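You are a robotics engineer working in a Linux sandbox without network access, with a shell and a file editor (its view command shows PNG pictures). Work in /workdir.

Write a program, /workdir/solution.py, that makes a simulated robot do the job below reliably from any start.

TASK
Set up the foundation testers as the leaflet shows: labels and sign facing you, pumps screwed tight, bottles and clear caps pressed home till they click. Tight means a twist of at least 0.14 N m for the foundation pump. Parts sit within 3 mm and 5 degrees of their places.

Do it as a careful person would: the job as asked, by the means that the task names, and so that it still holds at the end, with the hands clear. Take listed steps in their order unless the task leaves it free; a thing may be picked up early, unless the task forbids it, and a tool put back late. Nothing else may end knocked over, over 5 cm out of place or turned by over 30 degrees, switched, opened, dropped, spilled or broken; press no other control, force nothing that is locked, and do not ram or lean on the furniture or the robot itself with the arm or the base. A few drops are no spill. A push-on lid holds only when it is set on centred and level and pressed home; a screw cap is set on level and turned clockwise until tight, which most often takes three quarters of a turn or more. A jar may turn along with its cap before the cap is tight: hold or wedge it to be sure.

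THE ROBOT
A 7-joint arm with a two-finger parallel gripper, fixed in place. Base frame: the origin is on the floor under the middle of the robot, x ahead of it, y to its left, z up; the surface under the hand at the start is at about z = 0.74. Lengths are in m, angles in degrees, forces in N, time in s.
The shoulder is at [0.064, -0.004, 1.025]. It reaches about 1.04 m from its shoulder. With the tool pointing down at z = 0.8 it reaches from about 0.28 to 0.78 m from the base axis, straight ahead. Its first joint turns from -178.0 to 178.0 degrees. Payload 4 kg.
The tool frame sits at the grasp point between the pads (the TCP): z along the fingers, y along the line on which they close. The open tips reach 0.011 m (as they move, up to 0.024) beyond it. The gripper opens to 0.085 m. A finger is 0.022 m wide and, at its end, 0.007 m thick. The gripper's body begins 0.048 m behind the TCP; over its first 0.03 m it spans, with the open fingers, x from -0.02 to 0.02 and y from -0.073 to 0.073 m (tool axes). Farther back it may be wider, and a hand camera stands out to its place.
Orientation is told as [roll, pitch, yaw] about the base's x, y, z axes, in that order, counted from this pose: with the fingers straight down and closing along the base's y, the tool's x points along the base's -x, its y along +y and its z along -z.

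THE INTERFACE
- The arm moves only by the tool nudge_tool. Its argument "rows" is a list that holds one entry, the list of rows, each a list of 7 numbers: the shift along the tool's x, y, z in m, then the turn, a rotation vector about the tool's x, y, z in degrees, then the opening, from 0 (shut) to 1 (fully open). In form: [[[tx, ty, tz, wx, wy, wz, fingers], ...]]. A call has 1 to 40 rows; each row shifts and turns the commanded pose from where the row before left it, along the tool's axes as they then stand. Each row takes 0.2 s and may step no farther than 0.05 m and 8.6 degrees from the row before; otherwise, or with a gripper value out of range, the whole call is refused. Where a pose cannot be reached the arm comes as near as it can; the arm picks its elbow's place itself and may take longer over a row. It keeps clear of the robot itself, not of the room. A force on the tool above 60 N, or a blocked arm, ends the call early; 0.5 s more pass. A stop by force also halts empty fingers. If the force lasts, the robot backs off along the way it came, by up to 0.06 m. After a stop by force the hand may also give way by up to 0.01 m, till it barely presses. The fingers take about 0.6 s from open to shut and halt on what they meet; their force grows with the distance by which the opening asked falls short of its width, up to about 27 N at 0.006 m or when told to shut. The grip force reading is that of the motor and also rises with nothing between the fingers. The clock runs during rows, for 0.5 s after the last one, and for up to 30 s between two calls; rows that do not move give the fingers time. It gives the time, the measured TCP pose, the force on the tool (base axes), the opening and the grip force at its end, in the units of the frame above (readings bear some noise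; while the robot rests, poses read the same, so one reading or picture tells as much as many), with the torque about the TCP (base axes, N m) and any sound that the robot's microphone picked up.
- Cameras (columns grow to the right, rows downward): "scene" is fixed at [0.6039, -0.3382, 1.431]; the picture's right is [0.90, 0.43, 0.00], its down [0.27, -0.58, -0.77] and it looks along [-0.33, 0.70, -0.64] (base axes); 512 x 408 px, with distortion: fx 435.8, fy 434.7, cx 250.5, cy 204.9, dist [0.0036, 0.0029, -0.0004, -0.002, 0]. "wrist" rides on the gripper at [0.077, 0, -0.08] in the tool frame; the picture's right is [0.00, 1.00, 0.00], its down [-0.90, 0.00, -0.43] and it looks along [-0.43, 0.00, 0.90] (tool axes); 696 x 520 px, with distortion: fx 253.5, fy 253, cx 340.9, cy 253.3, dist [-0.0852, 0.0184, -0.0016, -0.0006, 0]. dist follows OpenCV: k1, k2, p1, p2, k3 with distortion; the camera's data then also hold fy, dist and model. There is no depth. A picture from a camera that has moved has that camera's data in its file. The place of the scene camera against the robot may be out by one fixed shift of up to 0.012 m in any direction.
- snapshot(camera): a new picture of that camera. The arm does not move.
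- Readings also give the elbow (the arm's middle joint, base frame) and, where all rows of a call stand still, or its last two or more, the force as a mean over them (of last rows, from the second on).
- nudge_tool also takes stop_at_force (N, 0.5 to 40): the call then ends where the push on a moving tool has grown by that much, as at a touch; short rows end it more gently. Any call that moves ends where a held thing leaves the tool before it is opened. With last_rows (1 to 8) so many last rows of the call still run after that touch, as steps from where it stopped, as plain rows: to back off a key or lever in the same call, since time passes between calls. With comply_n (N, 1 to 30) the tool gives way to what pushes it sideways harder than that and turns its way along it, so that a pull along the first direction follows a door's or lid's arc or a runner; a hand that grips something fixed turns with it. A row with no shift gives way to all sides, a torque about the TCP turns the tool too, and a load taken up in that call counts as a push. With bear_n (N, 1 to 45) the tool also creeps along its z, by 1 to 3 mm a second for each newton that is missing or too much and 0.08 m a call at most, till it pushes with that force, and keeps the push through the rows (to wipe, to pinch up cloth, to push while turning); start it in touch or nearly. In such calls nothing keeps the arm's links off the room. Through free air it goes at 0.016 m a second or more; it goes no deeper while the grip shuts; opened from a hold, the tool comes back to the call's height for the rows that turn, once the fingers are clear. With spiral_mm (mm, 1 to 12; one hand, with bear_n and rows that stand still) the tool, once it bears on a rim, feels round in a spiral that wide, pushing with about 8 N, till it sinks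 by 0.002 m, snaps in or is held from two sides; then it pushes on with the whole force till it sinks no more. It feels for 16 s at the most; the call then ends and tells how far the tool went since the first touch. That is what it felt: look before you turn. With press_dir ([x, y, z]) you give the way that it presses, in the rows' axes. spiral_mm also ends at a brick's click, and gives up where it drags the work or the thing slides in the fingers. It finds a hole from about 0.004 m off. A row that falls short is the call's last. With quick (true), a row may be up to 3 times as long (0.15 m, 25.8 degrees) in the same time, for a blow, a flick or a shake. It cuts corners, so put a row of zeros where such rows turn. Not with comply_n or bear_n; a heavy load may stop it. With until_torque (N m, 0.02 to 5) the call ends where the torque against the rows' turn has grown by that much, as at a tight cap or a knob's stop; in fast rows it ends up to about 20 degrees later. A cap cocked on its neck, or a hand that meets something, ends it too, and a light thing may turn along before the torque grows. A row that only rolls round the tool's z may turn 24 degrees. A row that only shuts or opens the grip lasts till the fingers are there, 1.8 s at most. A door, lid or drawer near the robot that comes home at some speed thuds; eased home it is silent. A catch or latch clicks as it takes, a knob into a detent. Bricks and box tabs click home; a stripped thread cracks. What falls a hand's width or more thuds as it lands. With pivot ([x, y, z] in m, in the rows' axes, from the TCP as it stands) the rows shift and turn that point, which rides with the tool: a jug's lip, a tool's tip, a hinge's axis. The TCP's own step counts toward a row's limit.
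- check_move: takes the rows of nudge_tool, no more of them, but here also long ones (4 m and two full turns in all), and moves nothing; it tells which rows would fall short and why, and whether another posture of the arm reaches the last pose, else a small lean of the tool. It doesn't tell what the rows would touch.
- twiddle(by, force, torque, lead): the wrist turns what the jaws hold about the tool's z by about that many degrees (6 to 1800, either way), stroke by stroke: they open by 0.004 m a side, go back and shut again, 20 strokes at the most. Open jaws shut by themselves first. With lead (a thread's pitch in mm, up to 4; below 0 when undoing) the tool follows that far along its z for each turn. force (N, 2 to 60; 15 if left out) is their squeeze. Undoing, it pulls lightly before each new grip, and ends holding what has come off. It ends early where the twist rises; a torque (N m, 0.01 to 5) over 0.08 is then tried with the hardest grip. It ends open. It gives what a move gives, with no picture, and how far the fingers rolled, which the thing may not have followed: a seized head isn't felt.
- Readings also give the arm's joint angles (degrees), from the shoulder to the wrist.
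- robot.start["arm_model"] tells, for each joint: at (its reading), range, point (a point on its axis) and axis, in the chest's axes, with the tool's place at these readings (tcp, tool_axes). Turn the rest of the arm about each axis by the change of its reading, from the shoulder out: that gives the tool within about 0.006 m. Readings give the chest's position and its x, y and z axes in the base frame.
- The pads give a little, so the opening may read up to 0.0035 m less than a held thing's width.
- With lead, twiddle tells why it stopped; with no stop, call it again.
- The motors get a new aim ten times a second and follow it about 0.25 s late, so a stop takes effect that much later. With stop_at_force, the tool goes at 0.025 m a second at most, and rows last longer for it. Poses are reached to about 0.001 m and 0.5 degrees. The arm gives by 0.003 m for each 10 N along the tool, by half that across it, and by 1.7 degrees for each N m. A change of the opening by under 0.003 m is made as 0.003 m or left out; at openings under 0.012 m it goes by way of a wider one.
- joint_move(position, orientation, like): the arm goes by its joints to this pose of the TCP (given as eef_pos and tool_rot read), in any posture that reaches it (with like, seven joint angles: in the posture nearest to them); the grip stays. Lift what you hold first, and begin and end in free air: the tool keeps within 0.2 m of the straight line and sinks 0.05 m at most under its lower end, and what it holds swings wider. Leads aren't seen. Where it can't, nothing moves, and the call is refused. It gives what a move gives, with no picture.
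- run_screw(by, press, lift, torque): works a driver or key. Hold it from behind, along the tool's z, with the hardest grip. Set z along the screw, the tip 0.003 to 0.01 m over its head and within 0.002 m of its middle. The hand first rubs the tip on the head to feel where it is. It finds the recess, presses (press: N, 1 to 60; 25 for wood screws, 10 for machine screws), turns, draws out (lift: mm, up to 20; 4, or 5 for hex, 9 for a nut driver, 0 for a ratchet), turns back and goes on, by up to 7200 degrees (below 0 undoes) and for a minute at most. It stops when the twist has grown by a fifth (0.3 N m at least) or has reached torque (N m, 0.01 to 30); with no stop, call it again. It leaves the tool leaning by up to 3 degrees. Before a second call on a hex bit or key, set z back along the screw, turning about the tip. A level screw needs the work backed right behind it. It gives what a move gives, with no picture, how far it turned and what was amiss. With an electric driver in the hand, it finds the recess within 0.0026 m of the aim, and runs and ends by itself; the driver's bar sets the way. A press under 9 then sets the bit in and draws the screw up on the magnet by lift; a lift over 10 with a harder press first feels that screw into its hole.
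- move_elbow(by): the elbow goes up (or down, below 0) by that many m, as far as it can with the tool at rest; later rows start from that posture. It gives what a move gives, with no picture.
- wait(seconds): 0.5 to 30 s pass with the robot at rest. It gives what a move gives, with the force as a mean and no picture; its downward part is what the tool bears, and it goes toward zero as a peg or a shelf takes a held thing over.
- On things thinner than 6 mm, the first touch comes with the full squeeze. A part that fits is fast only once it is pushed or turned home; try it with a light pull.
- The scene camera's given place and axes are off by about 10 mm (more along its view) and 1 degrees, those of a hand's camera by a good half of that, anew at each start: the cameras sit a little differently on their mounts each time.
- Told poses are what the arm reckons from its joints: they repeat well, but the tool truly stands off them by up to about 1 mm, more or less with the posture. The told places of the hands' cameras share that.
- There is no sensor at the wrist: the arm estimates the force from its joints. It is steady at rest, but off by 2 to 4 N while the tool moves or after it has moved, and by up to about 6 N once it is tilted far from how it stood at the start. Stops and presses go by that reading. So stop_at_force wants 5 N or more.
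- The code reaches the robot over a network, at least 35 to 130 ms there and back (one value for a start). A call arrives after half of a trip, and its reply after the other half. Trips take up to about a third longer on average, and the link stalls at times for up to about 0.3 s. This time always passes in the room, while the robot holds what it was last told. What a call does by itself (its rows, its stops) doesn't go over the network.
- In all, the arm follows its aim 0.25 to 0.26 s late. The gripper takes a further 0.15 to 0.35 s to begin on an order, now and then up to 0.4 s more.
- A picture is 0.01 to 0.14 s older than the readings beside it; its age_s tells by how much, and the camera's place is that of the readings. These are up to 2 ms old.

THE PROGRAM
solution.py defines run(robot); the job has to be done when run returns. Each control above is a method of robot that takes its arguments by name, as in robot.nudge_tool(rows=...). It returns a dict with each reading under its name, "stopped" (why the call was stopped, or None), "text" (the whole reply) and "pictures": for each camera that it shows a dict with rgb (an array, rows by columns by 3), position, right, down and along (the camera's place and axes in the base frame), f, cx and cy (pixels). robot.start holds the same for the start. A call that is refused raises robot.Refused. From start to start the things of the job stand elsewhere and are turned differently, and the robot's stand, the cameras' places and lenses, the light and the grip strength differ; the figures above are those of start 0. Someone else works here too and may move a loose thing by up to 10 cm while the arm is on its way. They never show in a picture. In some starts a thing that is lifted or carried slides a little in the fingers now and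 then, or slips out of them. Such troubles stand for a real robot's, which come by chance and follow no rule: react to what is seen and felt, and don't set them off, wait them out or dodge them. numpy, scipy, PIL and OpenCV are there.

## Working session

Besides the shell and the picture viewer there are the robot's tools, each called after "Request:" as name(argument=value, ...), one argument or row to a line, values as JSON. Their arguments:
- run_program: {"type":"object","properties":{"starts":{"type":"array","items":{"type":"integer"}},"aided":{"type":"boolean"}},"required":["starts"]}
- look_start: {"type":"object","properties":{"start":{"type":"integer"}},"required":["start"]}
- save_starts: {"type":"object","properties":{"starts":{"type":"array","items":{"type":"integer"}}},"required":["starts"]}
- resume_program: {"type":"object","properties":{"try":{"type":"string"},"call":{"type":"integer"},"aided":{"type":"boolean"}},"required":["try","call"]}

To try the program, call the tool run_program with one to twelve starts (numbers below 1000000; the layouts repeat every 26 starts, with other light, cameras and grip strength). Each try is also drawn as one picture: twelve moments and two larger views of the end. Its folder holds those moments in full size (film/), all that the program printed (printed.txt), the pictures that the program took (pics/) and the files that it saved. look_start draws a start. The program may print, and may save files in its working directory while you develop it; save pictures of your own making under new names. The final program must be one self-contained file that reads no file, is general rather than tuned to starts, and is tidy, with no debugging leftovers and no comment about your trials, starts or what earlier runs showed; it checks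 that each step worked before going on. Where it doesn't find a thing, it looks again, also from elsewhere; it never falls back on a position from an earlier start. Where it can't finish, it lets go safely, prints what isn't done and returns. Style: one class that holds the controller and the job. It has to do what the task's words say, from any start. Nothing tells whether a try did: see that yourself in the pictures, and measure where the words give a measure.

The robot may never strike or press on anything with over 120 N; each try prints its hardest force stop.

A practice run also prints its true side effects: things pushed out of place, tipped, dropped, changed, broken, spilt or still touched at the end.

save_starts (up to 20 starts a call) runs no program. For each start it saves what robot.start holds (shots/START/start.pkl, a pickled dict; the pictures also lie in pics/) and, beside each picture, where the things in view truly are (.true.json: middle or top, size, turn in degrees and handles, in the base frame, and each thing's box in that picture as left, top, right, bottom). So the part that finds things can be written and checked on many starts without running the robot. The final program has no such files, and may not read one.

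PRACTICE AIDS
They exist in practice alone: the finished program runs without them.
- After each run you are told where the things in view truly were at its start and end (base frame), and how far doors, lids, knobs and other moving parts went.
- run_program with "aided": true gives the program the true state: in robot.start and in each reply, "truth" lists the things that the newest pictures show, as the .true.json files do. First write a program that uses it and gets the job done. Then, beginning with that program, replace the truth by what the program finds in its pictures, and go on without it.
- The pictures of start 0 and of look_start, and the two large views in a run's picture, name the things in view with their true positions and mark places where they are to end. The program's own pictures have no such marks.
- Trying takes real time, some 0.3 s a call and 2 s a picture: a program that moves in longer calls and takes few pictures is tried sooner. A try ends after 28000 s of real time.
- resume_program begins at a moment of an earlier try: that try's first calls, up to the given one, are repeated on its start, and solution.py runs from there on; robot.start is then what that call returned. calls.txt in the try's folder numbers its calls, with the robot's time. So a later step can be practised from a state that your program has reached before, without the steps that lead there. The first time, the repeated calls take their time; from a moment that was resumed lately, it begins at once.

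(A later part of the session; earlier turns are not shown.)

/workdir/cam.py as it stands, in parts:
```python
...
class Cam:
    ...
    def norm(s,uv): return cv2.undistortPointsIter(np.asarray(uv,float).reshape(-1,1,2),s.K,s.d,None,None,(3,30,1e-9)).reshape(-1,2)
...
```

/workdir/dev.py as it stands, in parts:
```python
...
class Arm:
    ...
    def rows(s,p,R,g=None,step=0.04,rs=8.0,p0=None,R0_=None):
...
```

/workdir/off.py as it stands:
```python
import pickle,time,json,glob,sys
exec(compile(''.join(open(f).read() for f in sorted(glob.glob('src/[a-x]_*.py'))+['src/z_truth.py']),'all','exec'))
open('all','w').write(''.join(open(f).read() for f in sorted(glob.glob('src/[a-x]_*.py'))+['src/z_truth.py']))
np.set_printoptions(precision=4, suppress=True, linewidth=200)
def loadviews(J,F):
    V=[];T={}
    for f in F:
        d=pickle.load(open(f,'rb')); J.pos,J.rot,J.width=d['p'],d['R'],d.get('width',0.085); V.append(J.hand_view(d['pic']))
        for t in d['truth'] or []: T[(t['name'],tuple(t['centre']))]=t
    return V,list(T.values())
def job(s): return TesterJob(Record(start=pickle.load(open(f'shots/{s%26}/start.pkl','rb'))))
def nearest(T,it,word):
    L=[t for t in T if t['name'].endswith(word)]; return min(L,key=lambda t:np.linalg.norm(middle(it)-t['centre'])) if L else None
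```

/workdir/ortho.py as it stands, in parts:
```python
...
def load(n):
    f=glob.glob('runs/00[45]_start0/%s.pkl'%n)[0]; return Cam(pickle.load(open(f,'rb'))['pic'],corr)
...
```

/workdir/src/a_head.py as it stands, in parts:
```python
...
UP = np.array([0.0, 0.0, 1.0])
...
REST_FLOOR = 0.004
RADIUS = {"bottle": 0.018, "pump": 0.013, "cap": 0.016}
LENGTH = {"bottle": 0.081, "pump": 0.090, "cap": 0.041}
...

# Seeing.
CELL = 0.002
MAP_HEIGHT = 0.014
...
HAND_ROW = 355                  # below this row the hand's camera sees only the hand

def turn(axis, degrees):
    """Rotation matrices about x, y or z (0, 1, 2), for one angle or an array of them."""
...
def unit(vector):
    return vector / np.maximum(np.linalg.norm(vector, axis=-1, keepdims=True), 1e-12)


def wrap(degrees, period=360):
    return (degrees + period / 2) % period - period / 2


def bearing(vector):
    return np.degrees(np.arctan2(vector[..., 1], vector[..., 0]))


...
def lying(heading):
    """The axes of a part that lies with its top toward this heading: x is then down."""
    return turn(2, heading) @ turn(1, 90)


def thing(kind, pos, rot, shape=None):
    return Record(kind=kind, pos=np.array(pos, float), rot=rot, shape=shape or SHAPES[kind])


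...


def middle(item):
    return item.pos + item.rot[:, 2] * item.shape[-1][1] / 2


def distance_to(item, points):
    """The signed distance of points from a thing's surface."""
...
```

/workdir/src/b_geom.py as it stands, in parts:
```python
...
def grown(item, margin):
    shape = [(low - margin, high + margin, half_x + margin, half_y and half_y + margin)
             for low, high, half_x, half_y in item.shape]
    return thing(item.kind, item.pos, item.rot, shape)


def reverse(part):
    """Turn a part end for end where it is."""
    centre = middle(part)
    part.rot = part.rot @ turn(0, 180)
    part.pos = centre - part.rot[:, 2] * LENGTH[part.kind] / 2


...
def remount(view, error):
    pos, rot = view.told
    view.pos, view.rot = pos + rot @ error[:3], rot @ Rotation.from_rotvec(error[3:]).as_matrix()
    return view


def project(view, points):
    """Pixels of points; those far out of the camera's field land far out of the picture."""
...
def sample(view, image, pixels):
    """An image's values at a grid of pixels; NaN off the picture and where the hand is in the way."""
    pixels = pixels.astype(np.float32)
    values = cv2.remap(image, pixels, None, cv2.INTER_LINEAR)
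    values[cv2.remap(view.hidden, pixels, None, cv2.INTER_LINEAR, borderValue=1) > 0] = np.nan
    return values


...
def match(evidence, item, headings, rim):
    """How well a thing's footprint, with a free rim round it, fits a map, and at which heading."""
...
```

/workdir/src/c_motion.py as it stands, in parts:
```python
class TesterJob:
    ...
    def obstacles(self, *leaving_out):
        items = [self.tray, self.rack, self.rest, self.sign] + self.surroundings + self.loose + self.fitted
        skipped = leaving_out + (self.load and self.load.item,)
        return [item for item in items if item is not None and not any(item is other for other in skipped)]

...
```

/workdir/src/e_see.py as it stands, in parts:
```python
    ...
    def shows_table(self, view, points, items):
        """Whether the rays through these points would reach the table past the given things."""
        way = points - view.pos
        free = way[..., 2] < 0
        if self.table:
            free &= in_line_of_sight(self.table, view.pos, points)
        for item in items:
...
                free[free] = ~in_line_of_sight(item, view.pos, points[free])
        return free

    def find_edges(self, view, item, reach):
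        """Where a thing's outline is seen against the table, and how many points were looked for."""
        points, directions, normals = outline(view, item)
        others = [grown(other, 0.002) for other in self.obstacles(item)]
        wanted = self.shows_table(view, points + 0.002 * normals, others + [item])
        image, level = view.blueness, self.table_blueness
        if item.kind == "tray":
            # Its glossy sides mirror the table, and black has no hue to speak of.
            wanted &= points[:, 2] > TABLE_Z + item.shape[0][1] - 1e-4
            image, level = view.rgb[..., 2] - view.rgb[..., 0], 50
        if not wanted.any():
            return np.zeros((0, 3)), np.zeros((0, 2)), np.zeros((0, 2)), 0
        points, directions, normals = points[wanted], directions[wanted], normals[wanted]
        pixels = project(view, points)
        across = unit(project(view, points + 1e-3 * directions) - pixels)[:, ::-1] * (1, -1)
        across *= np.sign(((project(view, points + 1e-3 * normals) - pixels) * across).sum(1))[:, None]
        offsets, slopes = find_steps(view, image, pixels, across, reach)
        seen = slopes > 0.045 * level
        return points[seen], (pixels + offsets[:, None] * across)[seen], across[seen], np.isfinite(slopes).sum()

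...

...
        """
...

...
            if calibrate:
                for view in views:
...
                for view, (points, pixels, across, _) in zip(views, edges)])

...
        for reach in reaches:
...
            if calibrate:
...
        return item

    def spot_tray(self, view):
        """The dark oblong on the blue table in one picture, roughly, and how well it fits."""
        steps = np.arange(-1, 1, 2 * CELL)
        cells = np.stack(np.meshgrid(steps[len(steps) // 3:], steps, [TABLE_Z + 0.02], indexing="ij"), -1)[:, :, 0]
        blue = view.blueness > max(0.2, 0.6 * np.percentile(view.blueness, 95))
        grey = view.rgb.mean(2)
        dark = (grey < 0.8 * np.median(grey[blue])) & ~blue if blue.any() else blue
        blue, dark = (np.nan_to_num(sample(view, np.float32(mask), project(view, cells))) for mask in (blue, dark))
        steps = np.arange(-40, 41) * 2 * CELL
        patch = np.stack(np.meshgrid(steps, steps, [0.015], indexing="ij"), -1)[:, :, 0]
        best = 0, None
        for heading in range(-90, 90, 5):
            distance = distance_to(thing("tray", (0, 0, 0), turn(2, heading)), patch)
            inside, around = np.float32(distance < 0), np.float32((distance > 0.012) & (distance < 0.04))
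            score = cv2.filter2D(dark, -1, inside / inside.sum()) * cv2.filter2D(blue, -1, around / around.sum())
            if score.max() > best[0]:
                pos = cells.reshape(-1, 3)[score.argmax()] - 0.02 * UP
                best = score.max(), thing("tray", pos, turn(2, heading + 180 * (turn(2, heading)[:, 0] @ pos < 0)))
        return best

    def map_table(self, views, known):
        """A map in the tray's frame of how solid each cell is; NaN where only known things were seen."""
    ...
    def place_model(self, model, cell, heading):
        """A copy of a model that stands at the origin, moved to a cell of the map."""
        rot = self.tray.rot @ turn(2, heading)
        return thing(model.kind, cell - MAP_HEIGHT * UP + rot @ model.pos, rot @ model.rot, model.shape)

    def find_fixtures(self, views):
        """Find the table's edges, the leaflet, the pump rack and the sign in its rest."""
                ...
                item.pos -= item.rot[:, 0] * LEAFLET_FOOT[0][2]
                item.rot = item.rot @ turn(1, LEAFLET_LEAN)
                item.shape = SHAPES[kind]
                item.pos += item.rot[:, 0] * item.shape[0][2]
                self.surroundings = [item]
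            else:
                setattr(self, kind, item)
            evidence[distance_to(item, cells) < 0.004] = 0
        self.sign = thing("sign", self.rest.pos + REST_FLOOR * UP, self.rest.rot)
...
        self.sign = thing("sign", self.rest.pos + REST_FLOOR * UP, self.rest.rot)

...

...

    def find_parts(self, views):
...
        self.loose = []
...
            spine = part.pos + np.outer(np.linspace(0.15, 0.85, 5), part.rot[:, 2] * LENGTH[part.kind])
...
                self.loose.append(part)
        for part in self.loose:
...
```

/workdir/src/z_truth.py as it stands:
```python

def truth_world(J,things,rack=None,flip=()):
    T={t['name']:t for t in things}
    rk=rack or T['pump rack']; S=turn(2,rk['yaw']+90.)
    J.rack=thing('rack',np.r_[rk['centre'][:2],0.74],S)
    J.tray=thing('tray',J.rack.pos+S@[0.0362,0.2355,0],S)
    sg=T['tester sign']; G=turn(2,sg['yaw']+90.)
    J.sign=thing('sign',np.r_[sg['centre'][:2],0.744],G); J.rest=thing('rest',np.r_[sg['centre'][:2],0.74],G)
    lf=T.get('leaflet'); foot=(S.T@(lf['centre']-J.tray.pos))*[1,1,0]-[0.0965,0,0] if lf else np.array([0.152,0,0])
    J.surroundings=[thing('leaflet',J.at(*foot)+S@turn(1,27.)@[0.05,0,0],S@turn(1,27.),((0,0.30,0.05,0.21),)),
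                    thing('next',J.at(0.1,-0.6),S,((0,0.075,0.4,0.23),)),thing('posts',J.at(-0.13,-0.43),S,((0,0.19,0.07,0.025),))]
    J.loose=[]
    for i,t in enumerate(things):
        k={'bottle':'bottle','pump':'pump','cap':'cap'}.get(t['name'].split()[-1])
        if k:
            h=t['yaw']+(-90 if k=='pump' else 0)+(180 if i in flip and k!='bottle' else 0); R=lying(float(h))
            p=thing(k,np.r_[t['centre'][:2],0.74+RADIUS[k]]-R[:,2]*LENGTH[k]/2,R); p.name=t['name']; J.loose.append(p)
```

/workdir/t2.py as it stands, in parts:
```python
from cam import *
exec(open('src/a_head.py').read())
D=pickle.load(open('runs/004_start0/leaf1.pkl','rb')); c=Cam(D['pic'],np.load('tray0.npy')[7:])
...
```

```bash
cd /workdir && python3 - <<'E'
import re
s=open('src/e_see.py').read()
a=s.index('    def fit(self'); b=s.index('    def spot_tray')
s=s[:a]+'''    def fit(self, item, views, reaches=(5, 3, 2), hinge=None, calibrate=False):
        """Shift and turn a thing, and mend the camera's mount if asked, till its outline meets the edges.

        It slides and spins on the table, or else across and about a hinge (point, axis). It gets its
        support, the share of its outline that was confirmed, and its weight, the evidence for it.
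        """
        def moved(points, values):
            spin = Rotation.from_rotvec(values[2] * axis, degrees=True).as_matrix()
            return (points - pivot) @ spin.T + pivot + values[:2] @ plane, spin

        def misses(values):
            if calibrate:
                for view in views:
                    remount(view, values[4:])
            return values[3] + np.concatenate([
                ((project(view, moved(points, values)[0]) - pixels) * across).sum(1)
                for view, (points, pixels, across, _) in zip(views, edges)])

        scale = np.array([0.003, 0.003, 3, 0.3] + ([0.01] * 3 + [0.02] * 3) * calibrate)
        for reach in reaches:
            pivot, axis = hinge or (middle(item), UP)
            plane = np.linalg.svd(axis[None])[2][1:]
            edges = [self.find_edges(view, item, reach) for view in views]
            start = np.r_[np.zeros(4), self.mount_error[:6 * calibrate]]
            values = least_squares(lambda v: np.r_[misses(v), 0.3 * v / scale], start,
                                   loss="soft_l1", f_scale=0.3, x_scale=scale, max_nfev=15).x
            item.pos, spin = moved(item.pos, values)
            item.rot = spin @ item.rot
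            confirmed, looked_for = (np.abs(misses(values)) < 1.2).sum(), sum(edge[3] for edge in edges)
            item.support = confirmed / max(looked_for, 1)
            item.weight = confirmed - CHANCE_SUPPORT * looked_for
            if calibrate:
                self.mount_error = values[4:]
        return item

'''+s[b:]
s=s.replace('''        self.sign = thing("sign", self.rest.pos + REST_FLOOR * UP, self.rest.rot)
        self.fit([self.rack, self.rest, self.sign], views, (8, 5, 3, 2))
''','''        self.sign = thing("sign", self.rest.pos + REST_FLOOR * UP, self.rest.rot)
        self.fit(self.rack, views, (8, 5, 3, 2))
        self.fit(self.rest, views, (8, 5, 3, 2))
        self.sign = thing("sign", self.rest.pos + REST_FLOOR * UP, self.rest.rot)
''')
a=s.index('    def find_parts')
s=s[:a]+'''    def guesses(self, cells, solid):
        """Poses of parts that might explain what a map shows."""
        def peaks(score, least):
            places = np.argwhere((score > least) & (score == cv2.dilate(score, np.ones((11, 11)))))
            return sorted(map(tuple, places), key=lambda place: -score[place])[:6]

        solid = np.clip(solid, 0, 1)
        for kind in ("bottle", "pump"):
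            score, heading = match(np.nan_to_num(2 * solid - 1), flat(kind), range(0, 360, 10), 0.008)
            for place in peaks(score, 0.2):
                yield from (self.place_model(flat(kind), cells[place], heading[place] + flip) for flip in (0, 180))
        model = thing("bottle", (0, 0, 0), np.eye(3))
        score, heading = match(np.nan_to_num(2 * solid - 1), model, range(0, 90, 10), 0.008)
        yield from (self.place_model(model, cells[place], heading[place]) for place in peaks(score, 0.5))
        opaque = cv2.dilate(cv2.erode(np.uint8(solid > 0.85), np.ones((2, 2))), np.ones((5, 5))) > 0
        faint = np.where(opaque, 0, np.minimum(np.nan_to_num(solid), 0.45))
        model = thing("cap", (0, 0, 0), np.eye(3))
        for place in peaks(match(faint, model, [0], 0.014)[0], 0.04):
            yield self.place_model(model, cells[place], 0)
            yield from (self.place_model(flat("cap"), cells[place], heading) for heading in range(0, 180, 45))

    def find_parts(self, views):
        """Find the loose parts on the table: of guesses that overlap, the best confirmed one stands."""
        self.loose = []
        cells, solid = self.map_table(views, self.obstacles())
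        guesses = [self.fit(guess, views, (5, 3)) for guess in self.guesses(cells, solid)]
        guesses = [self.fit(guess, views, (3, 2)) for guess in guesses if guess.support > 0.3]
        for part in sorted(guesses, key=lambda guess: -guess.weight):
            spine = part.pos + np.outer(np.linspace(0.15, 0.85, 5), part.rot[:, 2] * LENGTH[part.kind])
            if part.weight > 5 and all(distance_to(other, spine).min() > 0.003 for other in self.loose):
                self.loose.append(part)
        for part in self.loose:
            self.fit(part, views, (3, 2))
'''
s=s.replace('''        for item in items:
            if free.any():''','''        for item in items:
            if item.kind != "keep out" and free.any():''').replace(' for other in self.obstacles(item) if other.kind != "keep out"]',' for other in self.obstacles(item)]')
open('src/e_see.py','w').write(s)
s=open('src/a_head.py').read()
s=re.sub(r'# The map of the table.*\n','# Seeing.\n',s)
s=re.sub(r'FOOTPRINTS = .*\n','CHANCE_SUPPORT = 0.42           # the share of an outline that stray edges may confirm\n',s)
s=s.replace('''def middle(item):''','''def flat(kind):
    """A part that lies along x with its middle over the origin."""
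    return thing(kind, (-LENGTH[kind] / 2, 0, RADIUS[kind]), lying(0))


def middle(item):''')
open('src/a_head.py','w').write(s)
E
cat > t5.py <<'E'
from off import *
out={}
for s in [int(a) for a in sys.argv[1:]] or (0,1,2,7,9,14,16,20,22,25):
    t0=time.time(); J=job(s); V,T=loadviews(J,[f for i in range(11) for f in glob.glob(f'runs/008_start{s}/v{i}.pkl')])
    sc,J.tray=J.spot_tray(V[0]); b=V[0].blueness; J.table_blueness=np.median(b[b>0.6*np.percentile(b,95)])
    J.fit(J.tray,V,(14,10,5,3,2),calibrate=True); t1=time.time()
    J.find_fixtures(V); t2=time.time(); J.find_parts(V)
    o='%d %.0fs n=%d'%(s,time.time()-t2,len(J.loose))
    for p in J.loose:
        t=nearest(T,p,p.kind); d=(middle(p)-t['centre'])@turn(2,bearing(p.rot[:,2]))*1000; o+=' | %s%s %.1f,%.1f %.0f s%.2f/%d'%(p.kind[0],'^' if p.rot[2,2]>0.5 else '',d[0],d[1],wrap(bearing(p.rot[:,2])-t['yaw']),p.support,p.weight)
    print(o,flush=True)
    J.robot=None; pickle.dump((J.__dict__,V,T),open(f'v/s{s}.pkl','wb'))
E
export OMP_NUM_THREADS=1 OPENBLAS_NUM_THREADS=1; (python3 t5.py 0 1 2 7 9 > v/o1 &  python3 t5.py 14 16 20 22 25 > v/o2; wait); cat v/o1 v/o2
```

```text
0 13s n=9 | b -0.4,1.5 -0 s0.89/205 | b 0.3,-1.2 1 s0.90/203 | p -1.8,-0.5 -90 s0.62/200 | c 1.2,0.3 -1 s0.77/187 | b -1.0,-1.3 0 s0.81/130 | c -0.9,0.5 180 s0.86/127 | p -0.3,-0.5 -89 s0.69/78 | p -0.8,1.4 91 s0.71/57 | c 3.9,-0.6 -3 s0.67/48
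1 13s n=10 | b 0.4,0.9 -0 s0.90/202 | b 0.8,0.4 -1 s0.74/199 | b 1.0,1.1 0 s0.88/171 | p 0.2,-1.2 90 s0.70/154 | p -0.7,-0.1 91 s0.61/119 | c -1.1,0.7 180 s0.71/119 | p -0.6,-0.9 90 s0.67/104 | c 0.6,0.3 -90 s0.65/88 | c 0.3,-0.7 -2 s0.79/79 | b -290.9,62.9 -139 s0.53/15
2 12s n=9 | b 0.6,-0.7 1 s0.88/198 | b 1.3,0.4 1 s0.86/170 | b -0.0,0.3 0 s0.88/171 | c -0.1,1.4 1 s0.72/151 | p -1.9,-0.1 91 s0.60/111 | p -1.8,0.5 -89 s0.60/100 | p -1.3,-0.3 89 s0.66/72 | c -2.7,1.7 179 s0.59/51 | c -0.8,1.4 180 s0.59/29
7 11s n=9 | b 0.1,1.3 -0 s0.70/222 | b 2.1,-1.3 -0 s0.78/186 | c 1.3,-2.4 1 s0.81/142 | b 0.0,-0.9 1 s0.85/142 | p -1.4,-1.4 -90 s0.59/99 | c 0.5,1.8 2 s0.69/104 | p 0.5,-0.4 90 s0.61/67 | p -1.1,2.0 90 s0.55/70 | c 1.6,2.6 1 s0.64/64
9 11s n=9 | c 0.4,0.5 -1 s0.77/185 | b 0.0,-0.4 -0 s0.88/179 | p -0.2,0.6 -89 s0.61/161 | b 1.6,0.5 1 s0.74/148 | p -0.4,-0.1 89 s0.68/103 | p -1.8,-0.2 -90 s0.62/96 | c 0.6,2.0 -0 s0.82/84 | b -1.0,3.4 0 s1.00/13 | c^ -4.0,3.2 23 s0.36/-20
14 12s n=9 | b 0.8,-0.9 -0 s0.87/308 | b -0.3,-0.3 0 s0.90/232 | b 1.2,-0.0 -0 s0.85/160 | p -1.3,0.3 90 s0.66/163 | p -1.7,0.9 90 s0.55/81 | c 0.0,0.6 179 s0.65/62 | p -1.2,1.2 -90 s0.64/80 | c 1.1,1.7 -0 s0.61/71 | c -1.8,0.9 179 s0.68/67
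16 12s n=9 | b -0.9,0.9 -1 s0.85/174 | b 0.2,0.7 -0 s0.92/165 | p 0.6,0.6 -88 s0.63/166 | c -0.8,-1.3 178 s0.85/140 | b -0.4,1.5 -1 s0.78/111 | p -0.5,-1.1 -90 s0.58/100 | c -3.6,-0.1 -180 s0.86/75 | p -1.2,-0.8 179 s0.56/64 | c 0.2,0.4 -1 s0.54/20
20 11s n=9 | b 0.5,-1.6 1 s0.79/198 | p -2.4,-0.7 -90 s0.64/181 | b 0.4,0.0 -0 s0.80/145 | b 0.3,0.6 -1 s0.86/122 | c -1.7,0.5 180 s0.76/110 | p -1.0,1.6 91 s0.57/98 | p -0.8,-1.5 89 s0.66/88 | c -0.3,-1.6 -180 s0.77/77 | c -1.2,0.9 179 s0.66/55
22 11s n=9 | b 1.3,0.5 -0 s0.89/191 | b 0.3,0.4 -1 s0.91/185 | p 0.1,-1.8 89 s0.76/178 | c -0.6,-1.0 1 s0.86/165 | p 0.1,0.4 91 s0.62/132 | c -0.5,-0.6 -1 s0.74/115 | b -0.7,1.0 20 s0.89/65 | p -0.7,1.3 -89 s0.66/53 | c 0.5,-0.1 -1 s0.59/25
25 10s n=9 | b 0.5,0.9 -0 s0.89/225 | p -0.8,-0.5 90 s0.64/198 | c 0.3,1.7 178 s0.77/143 | b -0.0,-2.1 1 s0.89/137 | b 0.0,-1.3 0 s0.71/116 | p -0.1,-0.5 89 s0.63/103 | c -1.3,1.8 -180 s0.72/70 | p -1.3,0.4 90 s0.63/68 | c -0.9,-0.0 -180 s0.77/109
```

```bash
cd /workdir && cat >> off.py <<'E'
def saved(s):
    J=job(s); d,V,T=pickle.load(open(f'v/s{s}.pkl','rb')); J.__dict__.update(d); return J,V,T
SS=(0,1,2,7,9,14,16,20,22,25)
E
cat > t6.py <<'E'
from off import *
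def cue(J,view,cap):
    ang=np.arange(0,360,20); disc=np.array([turn(2,a)@(r,0,0) for a in ang for r in (0.005,0.009,0.012)])
    sight=unit(middle(cap)-view.pos); c=abs(sight@cap.rot[:,2])
    ends=np.array([disc,disc+(0,0,0.041)])@cap.rot.T+cap.pos
    b=sample(view,view.blueness,project(view,ends))/J.table_blueness
    ok=J.shows_table(view,ends,[grown(o,0.002) for o in J.obstacles(cap)])&np.isfinite(b)
    if ok.mean()<0.9: return None
    m=[np.median(x[k]) for x,k in zip(b,ok)]
    return c,np.sign(sight@cap.rot[:,2]),m[0],m[1],np.linalg.norm(middle(cap)-view.pos)
A=[]
for s in SS:
    J,V,T=saved(s)
    for p in J.loose:
        if p.kind=='cap' and p.rot[2,2]<0.5:
            t=nearest(T,p,'cap'); d=wrap(bearing(p.rot[:,2])-t['yaw'])
            if abs(d)<45: reverse(p)
            R=np.array([r for r in (cue(J,v,p) for v in V) if r]); w=np.clip(R[:,0]-0.15,0,0.5)/R[:,4]
            if abs(abs(d)-90)>20: A+=list(R)
            print(s,'%4.0f'%d,'%.3f'%((w*(R[:,2]-R[:,3])).sum()/w.sum()),' '.join('%+.1f:%.0f'%(r[0]*r[1],100*(r[2]-r[3])) for r in R[np.argsort(R[:,0]*R[:,1])]))
A=np.array(A); x=A[:,0]*A[:,1]
for lo in np.arange(-0.8,0.8,0.2):
    k=(x>=lo)&(x<lo+0.2)
    if k.any(): print('%.1f n=%d open %.2f closed %.2f diff %.3f sd %.3f'%(lo,k.sum(),A[k,2].mean(),A[k,3].mean(),(A[k,2]-A[k,3]).mean(),(A[k,2]-A[k,3]).std()))
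E
python3 t6.py
```

```text
0   -1 0.019 -0.5:-11 -0.2:-40 +0.1:6 +0.2:0 +0.2:15 +0.3:6 +0.3:3 +0.4:13 +0.4:4 +0.6:-0 +0.6:-2
0  180 -0.273 -0.3:-61 -0.3:-51 -0.2:-35 -0.2:-24 -0.1:20 +0.4:14
0   -3 -0.035 -0.7:-2 -0.6:-1 -0.5:-11 -0.3:-0
1  180 -0.028 -0.5:-12 -0.2:-36 +0.1:-2 +0.1:-11 +0.1:-6 +0.1:7 +0.2:13 +0.3:20 +0.7:-4
1  -90 0.022 -0.5:-9 -0.4:-4 -0.4:-5 -0.3:-12 -0.3:-11 +0.4:27 +0.4:26
1   -2 -0.055 +0.2:6 +0.2:9 +0.4:-12 +0.6:-0 +0.6:-12
2    1 -0.001 -0.4:-22 +0.0:-14 +0.1:-1 +0.2:4 +0.3:6 +0.3:7 +0.4:3 +0.5:-0 +0.6:-3 +0.6:1
2  179 -0.104 -0.5:-3 -0.4:-11 -0.3:-23 -0.1:24 -0.0:38
2  180 0.187 -0.0:16 +0.2:9 +0.3:13 +0.4:26
7    1 0.065 -0.5:-26 +0.1:4 +0.1:11 +0.2:12 +0.2:13 +0.4:21 +0.4:19
7    2 -0.142 -0.2:-52 +0.2:-6 +0.4:-11 +0.4:-13 +0.4:-11 +0.5:-9 +0.6:-18
7    1 -0.016 -0.2:-34 -0.1:-23 +0.0:-4 +0.1:-3 +0.1:5 +0.3:12
9   -1 -0.018 -0.6:-4 -0.4:-27 +0.0:-2 +0.0:-3 +0.1:6 +0.1:1 +0.1:28 +0.1:28 +0.2:22 +0.5:5 +0.7:4
9   -0 -0.032 -0.2:-43 -0.1:-8 -0.0:7 +0.3:14
14  179 -0.277 -0.5:-29 -0.3:-45 +0.0:11 +0.2:-2
14   -0 -0.010 -0.5:-8 -0.4:-24 +0.1:17 +0.1:22 +0.2:16 +0.2:16 +0.3:20
14  179 -0.020 -0.5:-3 -0.4:-9 -0.4:-13 +0.1:27 +0.3:22
16  178 -0.138 -0.2:-53 +0.2:-5 +0.3:-12 +0.4:-15 +0.4:-12 +0.5:-10
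16 -180 -0.051 +0.3:11 +0.6:-5 +0.7:-8 +0.8:-8
16   -1 -0.090 -0.5:-7 -0.4:-13 -0.0:5 +0.0:9
20  180 0.161 -0.4:18 -0.3:16 -0.3:12 -0.1:4 -0.1:22 +0.1:40
20 -180 -0.016 -0.7:4 -0.6:1 -0.6:1 -0.4:-19 -0.2:-12
20  179 0.045 -0.4:-19 -0.1:-19 +0.2:16 +0.3:19 +0.4:1 +0.4:19
22    1 0.028 -0.5:-12 +0.0:4 +0.1:8 +0.1:16 +0.2:15 +0.3:12 +0.4:14
22   -1 -0.054 -0.3:-42 +0.2:2 +0.2:4 +0.5:-2 +0.5:-4 +0.7:-3 +0.7:-6
22   -1 0.049 -0.7:1 -0.6:10 -0.0:9
25  178 0.023 -0.5:-17 -0.2:-41 +0.1:5 +0.2:3 +0.2:6 +0.2:21 +0.3:22 +0.4:12 +0.7:2
25 -180 0.079 -0.2:-41 -0.1:-28 +0.2:10 +0.4:9 +0.4:21 +0.5:-1
25 -180 -0.186 -0.5:1 -0.3:-34 -0.2:-47 -0.2:-33 -0.1:8 -0.1:23
-0.8 n=7 open 0.56 closed 0.54 diff 0.013 sd 0.042
-0.6 n=18 open 0.50 closed 0.62 diff -0.120 sd 0.086
-0.4 n=19 open 0.47 closed 0.73 diff -0.263 sd 0.231
-0.2 n=23 open 0.57 closed 0.65 diff -0.079 sd 0.256
-0.0 n=38 open 0.64 closed 0.56 diff 0.074 sd 0.114
0.2 n=38 open 0.54 closed 0.44 diff 0.099 sd 0.097
0.4 n=21 open 0.40 closed 0.40 diff -0.007 sd 0.103
0.6 n=10 open 0.36 closed 0.40 diff -0.041 sd 0.059
```

```bash
cd /workdir && cat > t7.py <<'E'
from off import *
L=[]
for s in SS:
    J,V,T=saved(s)
    for p in J.loose:
        if p.kind=='cap' and p.rot[2,2]<0.5:
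            t=nearest(T,p,'cap'); d=wrap(bearing(p.rot[:,2])-t['yaw'])
            if abs(d)<45: reverse(p)
            if abs(abs(d)-90)<20: continue
            for v in V:
                c=middle(p); sight=unit(c-v.pos); dist=np.linalg.norm(c-v.pos); u=project(v,c)
                if dist<0.245 and 40<u[0]<660 and 40<u[1]<300 and J.shows_table(v,c[None],J.obstacles(p)).all():
                    e1=unit(p.rot[:,2]-sight*(sight@p.rot[:,2])); e2=np.cross(sight,e1)
                    g=np.linspace(-0.036,0.036,150); P=c+g[None,:,None]*e1+g[:,None,None]*e2
                    im=cv2.remap(v.rgb,project(v,P).astype(np.float32),None,cv2.INTER_CUBIC); im=np.clip((im-im.mean())*2+128,0,255).astype(np.uint8)[...,::-1].copy()
                    cv2.putText(im,'%d %.2f'%(s,sight@p.rot[:,2]),(2,12),0,0.45,(0,255,255)); L.append((sight@p.rot[:,2],im))
L=[i for _,i in sorted(L,key=lambda a:a[0])]
print(len(L))
while len(L)%8: L.append(0*L[0])
cv2.imwrite('v/a.png',np.vstack([np.hstack(L[i:i+8]) for i in range(0,len(L),8)]))
E
python3 t7.py
```

```text
24
```

View /workdir/v/a.png

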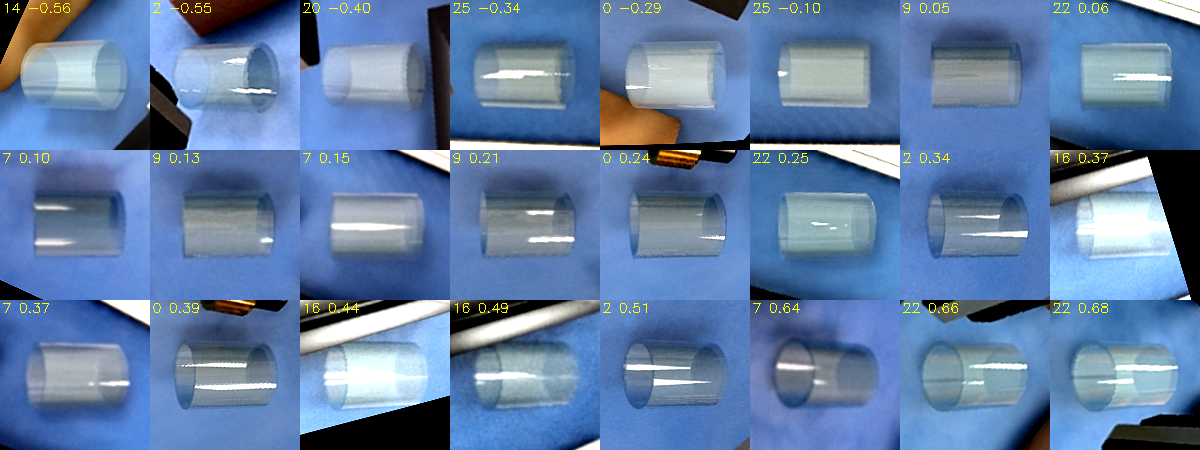

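```bash
cd /workdir && cat > t8.py <<'E'
from off import *
import os
J=job(0); rows=[]
def face(view,pos,rot):
    z,y=np.meshgrid(np.arange(0.056,0.012,-0.0005),np.arange(-0.012,0.012,0.0005),indexing='ij')
    P=np.stack([0*y+0.018,y,z],-1)@rot.T+pos
    g=np.log(sample(view,view.rgb,project(view,P)).mean(2)+10)
    fine=cv2.GaussianBlur(g,(0,0),1.2); 
    d=fine-cv2.GaussianBlur(fine,(0,0),4)
    d=d-d.mean(0); d2=d-d.mean(1,keepdims=True)
    return np.abs(d).mean(),np.abs(d2).mean(),g
for s in (6,13,15,18):
  for n in range(3):
    o='';row=[]
    for k in range(4):
      for tag in 'fs':
        f=f'runs/020_start{s}/L{n}_{k}{tag}.pkl'; im=np.zeros((88,48),np.uint8)
        if os.path.exists(f):
            V,T=loadviews(J,[f]); T=[t for t in T if 'bottle' in t['name'] and t['centre'][2]>0.83]
            if T:
                t=T[0]; a,b,g=face(V[0],np.r_[t['centre'][:2],0.802],turn(2,t['yaw']+90.*k)); o+=' %d%s %.1f/%.1f'%(k,tag,a*1000,b*1000); nm=t['name']
                im[:]=np.clip(np.nan_to_num((g-np.nanmean(g))*400+128),0,255)[:88,:48]
        row.append(im)
    if o: print(s,nm.split()[1],o); rows.append(np.hstack(row))
while len(rows)%2: rows.append(0*rows[0])
h=len(rows)//2
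cv2.imwrite('v/a.png',cv2.resize(np.hstack([np.vstack(rows[:h]),np.vstack(rows[h:])]),None,fx=1.5,fy=1.5))
E
python3 t8.py
```

```text
6 ivory  0f nan/nan 0s 3.4/3.0 1f nan/nan 1s 3.6/3.2 2f nan/nan 2s 4.3/3.7 3f nan/nan
6 honey  0f nan/nan 0s 3.8/3.4 1f nan/nan 1s 4.3/3.8 2f nan/nan 2s 4.8/4.1 3f nan/nan
6 mocha  0f nan/nan 0s 7.8/7.6 1f nan/nan 1s 8.0/7.1 2f nan/nan 3f nan/nan 3s 19.1/13.3
13 ivory  0f nan/nan 0s 5.2/4.3 1f nan/nan 1s 2.8/2.6 2f nan/nan 2s 2.9/2.5 3f nan/nan 3s 17.1/12.8
13 honey  0f nan/nan 0s 2.3/2.2 1f nan/nan 1s 2.4/2.1 2f nan/nan 2s 4.6/3.9 3f nan/nan 3s 18.8/12.6
13 mocha  0f nan/nan 0s 3.6/3.4 1f nan/nan 1s 3.3/3.1 2f nan/nan 2s 6.8/6.0 3f nan/nan 3s 16.1/11.3
15 ivory  0f nan/nan 0s 4.4/4.1 1f nan/nan 1s 4.6/4.4 2f nan/nan 2s 5.4/4.9 3f nan/nan 3s 26.6/18.3
15 honey  0f nan/nan 0s 4.9/4.6 1f nan/nan 1s 5.4/4.8 2f nan/nan 3f nan/nan 3s 26.9/17.5
18 honey  0f nan/nan 0s 4.1/3.9 1f nan/nan 1s 4.6/4.4 2f nan/nan 2s 4.1/3.9 3f nan/nan 3s 23.7/16.0
```

View /workdir/v/a.png

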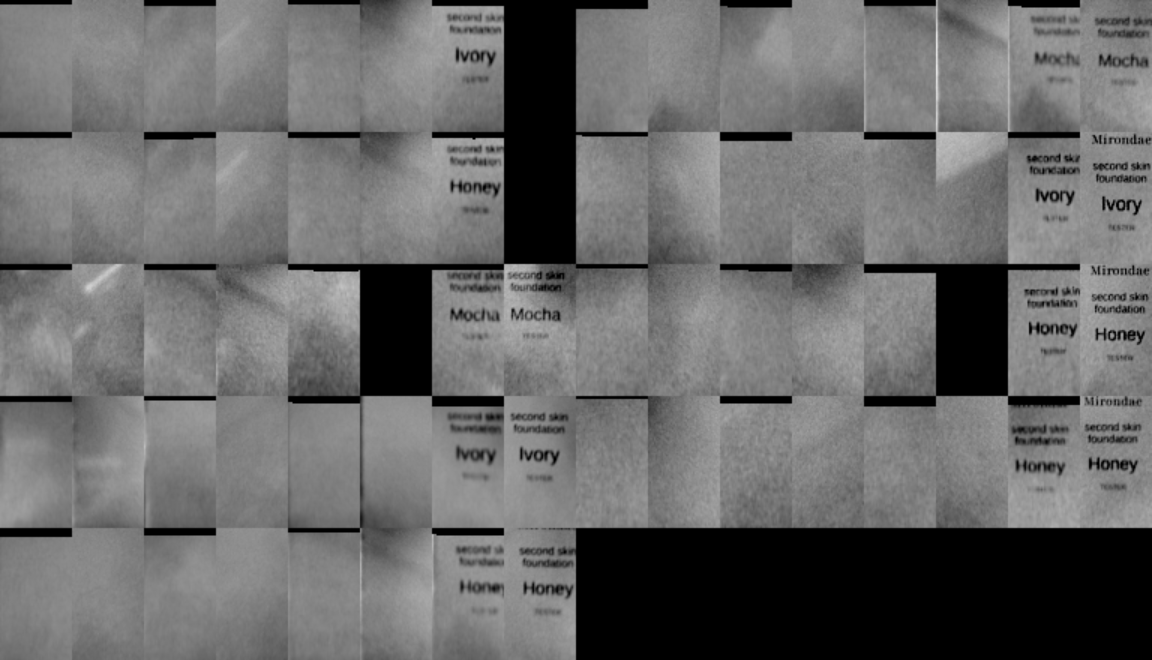

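```bash
cd /workdir && cat x2.py x3.py x4.py x5.py | cut -c1-260; grep -h -i "rolled" runs/01[56]*/printed.txt | cut -c1-420 | tail -8; grep -h "left the tool" -r runs/*/printed.txt | cut -c1-400 | head -3;  grep -h -i "refused" -r runs/*/printed.txt | cut -c1-400 | head -3
```

```text
import json
def run(robot):
    J=Dev(robot); T=json.load(open('/workdir/shots/0/pics/000_scene.true.json'))['things']; truth_world(J,T)
    b=[p for p in J.loose if 'honey' in p.name][0]; J.loose=[p for p in J.loose if p is not b]; b.pos=J.at(*POCKETS['honey'],0.008); b.rot=J.tray.rot; J.fitted.append(b)
    part=[p for p in J.loose if p.kind=='pump'][0]
    J.stand(part,'foundation')
    yaw=bearing(J.tray.rot[:,0])
    g=J.top_grip(part,yaw+np.array([90,-90.]))[0]; print(g.cost)
    J.take(part,g); J.snap('pheld2',who='foundation')
    P=b.pos+(0.081-COLLAR)*UP
    rel=J.best_release(J.load,np.tile(P,(12,1)),turn(2,yaw+np.arange(12)*30.),0.04); print(rel.cost)
    J.travel(rel.pos+rel.hover*UP,rel.rot,rel.posture); J.show('over'); J.snap('over',who='foundation')
    J.settle(rel.pos+0.006*UP); J.show('near'); J.snap('near',who='foundation')
    J.send([np.zeros(6)]*5,bear_n=4); J.show('bear'); print('   dz',(J.pos-rel.pos)*1000); J.snap('bear',who='foundation')
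    J.send([np.zeros(6)]*5,bear_n=4); J.show('bear'); print('   dz',(J.pos-rel.pos)*1000); J.snap('bear2',who='foundation')
    for i in range(2):
        J.take_reading(robot.twiddle(by=720,force=25,torque=0.2,lead=3)); J.show('twiddle'); print('   dz',(J.pos-rel.pos)*1000,J.reply['tool_rot']); J.snap('tw%d'%i,who='foundation')
    J.aim_pos,J.aim_rot=J.pos.copy(),J.rot.copy()
    J.set_opening(0.045); J.rise(0.08); J.snap('end',who='foundation')
def run(robot):
    J=Dev(robot)
    for tq in (0.1,0.14,0.18,0.22,0.26,0.3,0.4,0.5,0.7,1.0):
        J.take_reading(robot.twiddle(by=400,force=25,torque=tq,lead=3)); J.show('twiddle %.2f'%tq); print(J.reply['tool_rot']); J.snap('tw%d'%(tq*100),who='foundation')
        if 'crack' in J.reply['text']: break
import json
def run(robot):
    J=Dev(robot); T=json.load(open('/workdir/shots/0/pics/000_scene.true.json'))['things']; truth_world(J,T)
    b=[p for p in J.loose if 'honey' in p.name][0]; pm=[p for p in J.loose if p.kind=='pump'][0]
    J.loose=[p for p in J.loose if p is not b and p is not pm]; b.pos=J.at(*POCKETS['honey'],0.008); b.rot=J.tray.rot; pm.pos=b.pos+0.014*UP; pm.rot=b.rot; J.fitted+=[b,pm]
    J.set_opening(0.046); J.rise(0.08)
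    part=[p for p in J.loose if p.kind=='cap'][0]
    c=middle(part); part.rot=lying(bearing(-part.rot[:,2])); part.pos=c-part.rot[:,2]*0.0205
    t=J.stand(part,'clear')
    yaw=bearing(J.tray.rot[:,0])
    g=J.top_grip(part,yaw+np.array([90,-90.,0,45,-45]))[0]; print(g.cost)
    J.take(part,g); J.snap('cheld2',who='clear')
    if t['tilt']>90: return
    P=b.pos+(0.0665)*UP
    rel=J.best_release(J.load,np.tile(P,(12,1)),turn(2,yaw+np.arange(12)*30.),0.045); print(rel.cost)
    J.travel(rel.pos+rel.hover*UP,rel.rot,rel.posture); J.show('over'); J.snap('over',who='clear')
    J.settle(rel.pos+0.042*UP); J.show('near'); J.snap('near',who='clear')
    J.move(J.aim_pos-0.045*UP,step=0.003,stop_at_force=6); J.show('touch'); print('   dz',(J.pos-rel.pos)*1000); J.snap('touch',who='clear')
    for f in (5,8,11,14,17,20,25,30):
        J.send([np.zeros(6)]*5,bear_n=f); J.show('bear%d'%f); print('   dz',(J.pos-rel.pos)*1000); J.snap('bear%d'%f,who='clear')
        if 'heard' in J.reply['text']: break
    J.set_opening(0.05); J.rise(0.08); J.snap('end',who='clear')
import json
def run(robot):
    J=Dev(robot); T=json.load(open('/workdir/shots/0/pics/000_scene.true.json'))['things']; truth_world(J,T)
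    yaw=bearing(J.tray.rot[:,0]); sg=J.sign
    rot=turn(2,bearing(sg.rot[:,0])+np.array([90,-90.]))@turn(2,180)@FINGERS_DOWN
    pos=np.tile(sg.pos+(0.16-0.030+TIP)*UP,(2,1))
    cost,post=J.rate(pos,rot,RISES[:4],0.02,J.obstacles()); print(cost); i=cost.argmin()
    J.set_opening(0.02); J.travel(pos[i]+0.048*UP,rot[i],post[i]); J.snap('s_hover',who='tester'); J.settle(pos[i]); J.set_opening(0); J.show('shut'); J.snap('s_shut',who='tester')
    J.load=J.in_hand(sg,pos[i],rot[i]); J.rise(0.05,step=0.01); J.show('up'); J.snap('s_up',who='tester')
    P=J.at(SLOT_X,0,0.03)
    rel=J.best_release(J.load,P[None],J.tray.rot[None],0.02); print(rel.cost)
    J.travel(rel.pos+rel.hover*UP,rel.rot,rel.posture); J.show('over'); J.snap('s_over',who='tester'); J.snap('s_overs','scene')
    for dx,dy in ((0,0),(1,0),(2,0),(3,0),(-1,0),(-2,0),(-3,0),(0,1),(0,2),(0,3),(0,-1),(0,-2),(0,-3),(0,0)):
        p=rel.pos+J.tray.rot@[dx*1e-3,dy*1e-3,0]
        J.settle(p+0.005*UP)
        J.move(J.aim_pos-0.03*UP,step=0.002,stop_at_force=5); J.send([np.zeros(6)]*3)
        t=[t for t in robot.snapshot(camera='wrist')['truth'] if 'tester' in t['name']][0]
        print(dx,dy,'d',J.tray.rot.T@(J.pos-rel.pos)*1000,J.force,J.tray.rot.T@(t['centre']-J.tray.pos),t['yaw'],t['tilt'],t['foot_top_z'])
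        J.move(p+0.005*UP,step=0.01)
    J.move(J.aim_pos-0.04*UP,step=0.002,stop_at_force=5); J.show('in'); J.snap('s_in',who='tester')
    J.set_opening(0.02); J.rise(0.06); J.snap('s_end',who='tester')
twiddle 0.18 t 243.1 [0.4033 0.3542 0.8444] [ 46  37  -1  94   1  49 -37] F [1.0, -0.2, 1.1] T [0.16, 0.2, 0.14] w 0.0388 0.1 ['mean force: [0.96, -0.09, 1.11]', 'fingers rolled: 2.0', 'strokes: 2', 'stopped: the twist at the wrist rose to the torque asked for']
twiddle 0.22 t 255.1 [0.4034 0.3542 0.8445] [ 46  37   0  94   1  49 -38] F [1.2, 1.0, -0.3] T [0.03, 0.16, -0.02] w 0.0388 0.1 ['mean force: [1.15, 1.03, -0.39]', 'fingers rolled: 2.0', 'strokes: 2', 'stopped: the twist at the wrist rose to the torque asked for']
twiddle 0.26 t 267.2 [0.403  0.3541 0.8446] [ 46  37   0  94   0  49 -40] F [0.3, -0.4, 0.5] T [0.23, 0.0, -0.02] w 0.0388 0.1 ['mean force: [0.22, -0.35, 0.61]', 'fingers rolled: 1.0', 'strokes: 2', 'stopped: the twist at the wrist rose to the torque asked for']
twiddle 0.30 t 280.2 [0.403  0.3539 0.8447] [ 50  37   6  94  -5  49 -59] F [0.4, 0.4, 1.1] T [0.0, 0.07, 0.12] w 0.0396 0.0 ['mean force: [0.37, 0.55, 1.02]', 'fingers rolled: 21.0', 'strokes: 2', 'stopped: the twist at the wrist rose to the torque asked for']
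twiddle 0.40 t 317.7 [0.4025 0.3539 0.8459] [ 52  37   9  94  -8  50 -68] F [-0.4, 0.4, 0.4] T [0.28, -0.11, 0.0] w 0.038 0.0 ['mean force: [-0.35, 0.41, 0.39]', 'fingers rolled: 152.0', 'strokes: 5', 'stopped: the twist at the wrist rose to the torque asked for']
twiddle 0.50 t 348.7 [0.4025 0.3539 0.8462] [ 46  37   0  94  -1  49 -42] F [0.3, 1.1, -0.6] T [0.07, -0.06, 0.17] w 0.0392 0.0 ['mean force: [0.39, 1.14, -0.67]', 'fingers rolled: 136.0', 'strokes: 4', 'stopped: it turns too hard, or the strokes slip, at about 0.45 N m']
twiddle 0.70 t 378.8 [0.4029 0.3539 0.8463] [ 46  37   2  94  -2  49 -46] F [-0.3, -0.2, 0.8] T [0.16, -0.09, 0.08] w 0.0392 0.1 ['mean force: [-0.28, -0.22, 0.51]', 'fingers rolled: 167.0', 'strokes: 4', 'stopped: it turns too hard, or the strokes slip, at about 0.46 N m']
twiddle 1.00 t 406.9 [0.4025 0.3537 0.8466] [ 47  37   3  94  -3  49 -39] F [-1.5, 0.6, 0.1] T [0.17, -0.21, 0.15] w 0.0392 0.0 ['mean force: [-1.46, 0.61, 0.2]', 'fingers rolled: 160.0', 'strokes: 4', 'stopped: it turns too hard, or the strokes slip, at about 0.45 N m']
up t 163.4 [ 0.2732 -0.1054  0.8396] [-33  29   4 121 -11  55 -14] F [-0.2, -2.7, 0.1] T [0.51, -0.18, -0.01] w 0.0 28.1 ['stops so far: 1, the hardest at 62 N', 'stopped in row 3: the held thing left the tool; the commanded pose is now the measured one']
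Refused: it found no way there; nothing moved
    raise RuntimeError(f"the arm refused a move: {refusal}")
```

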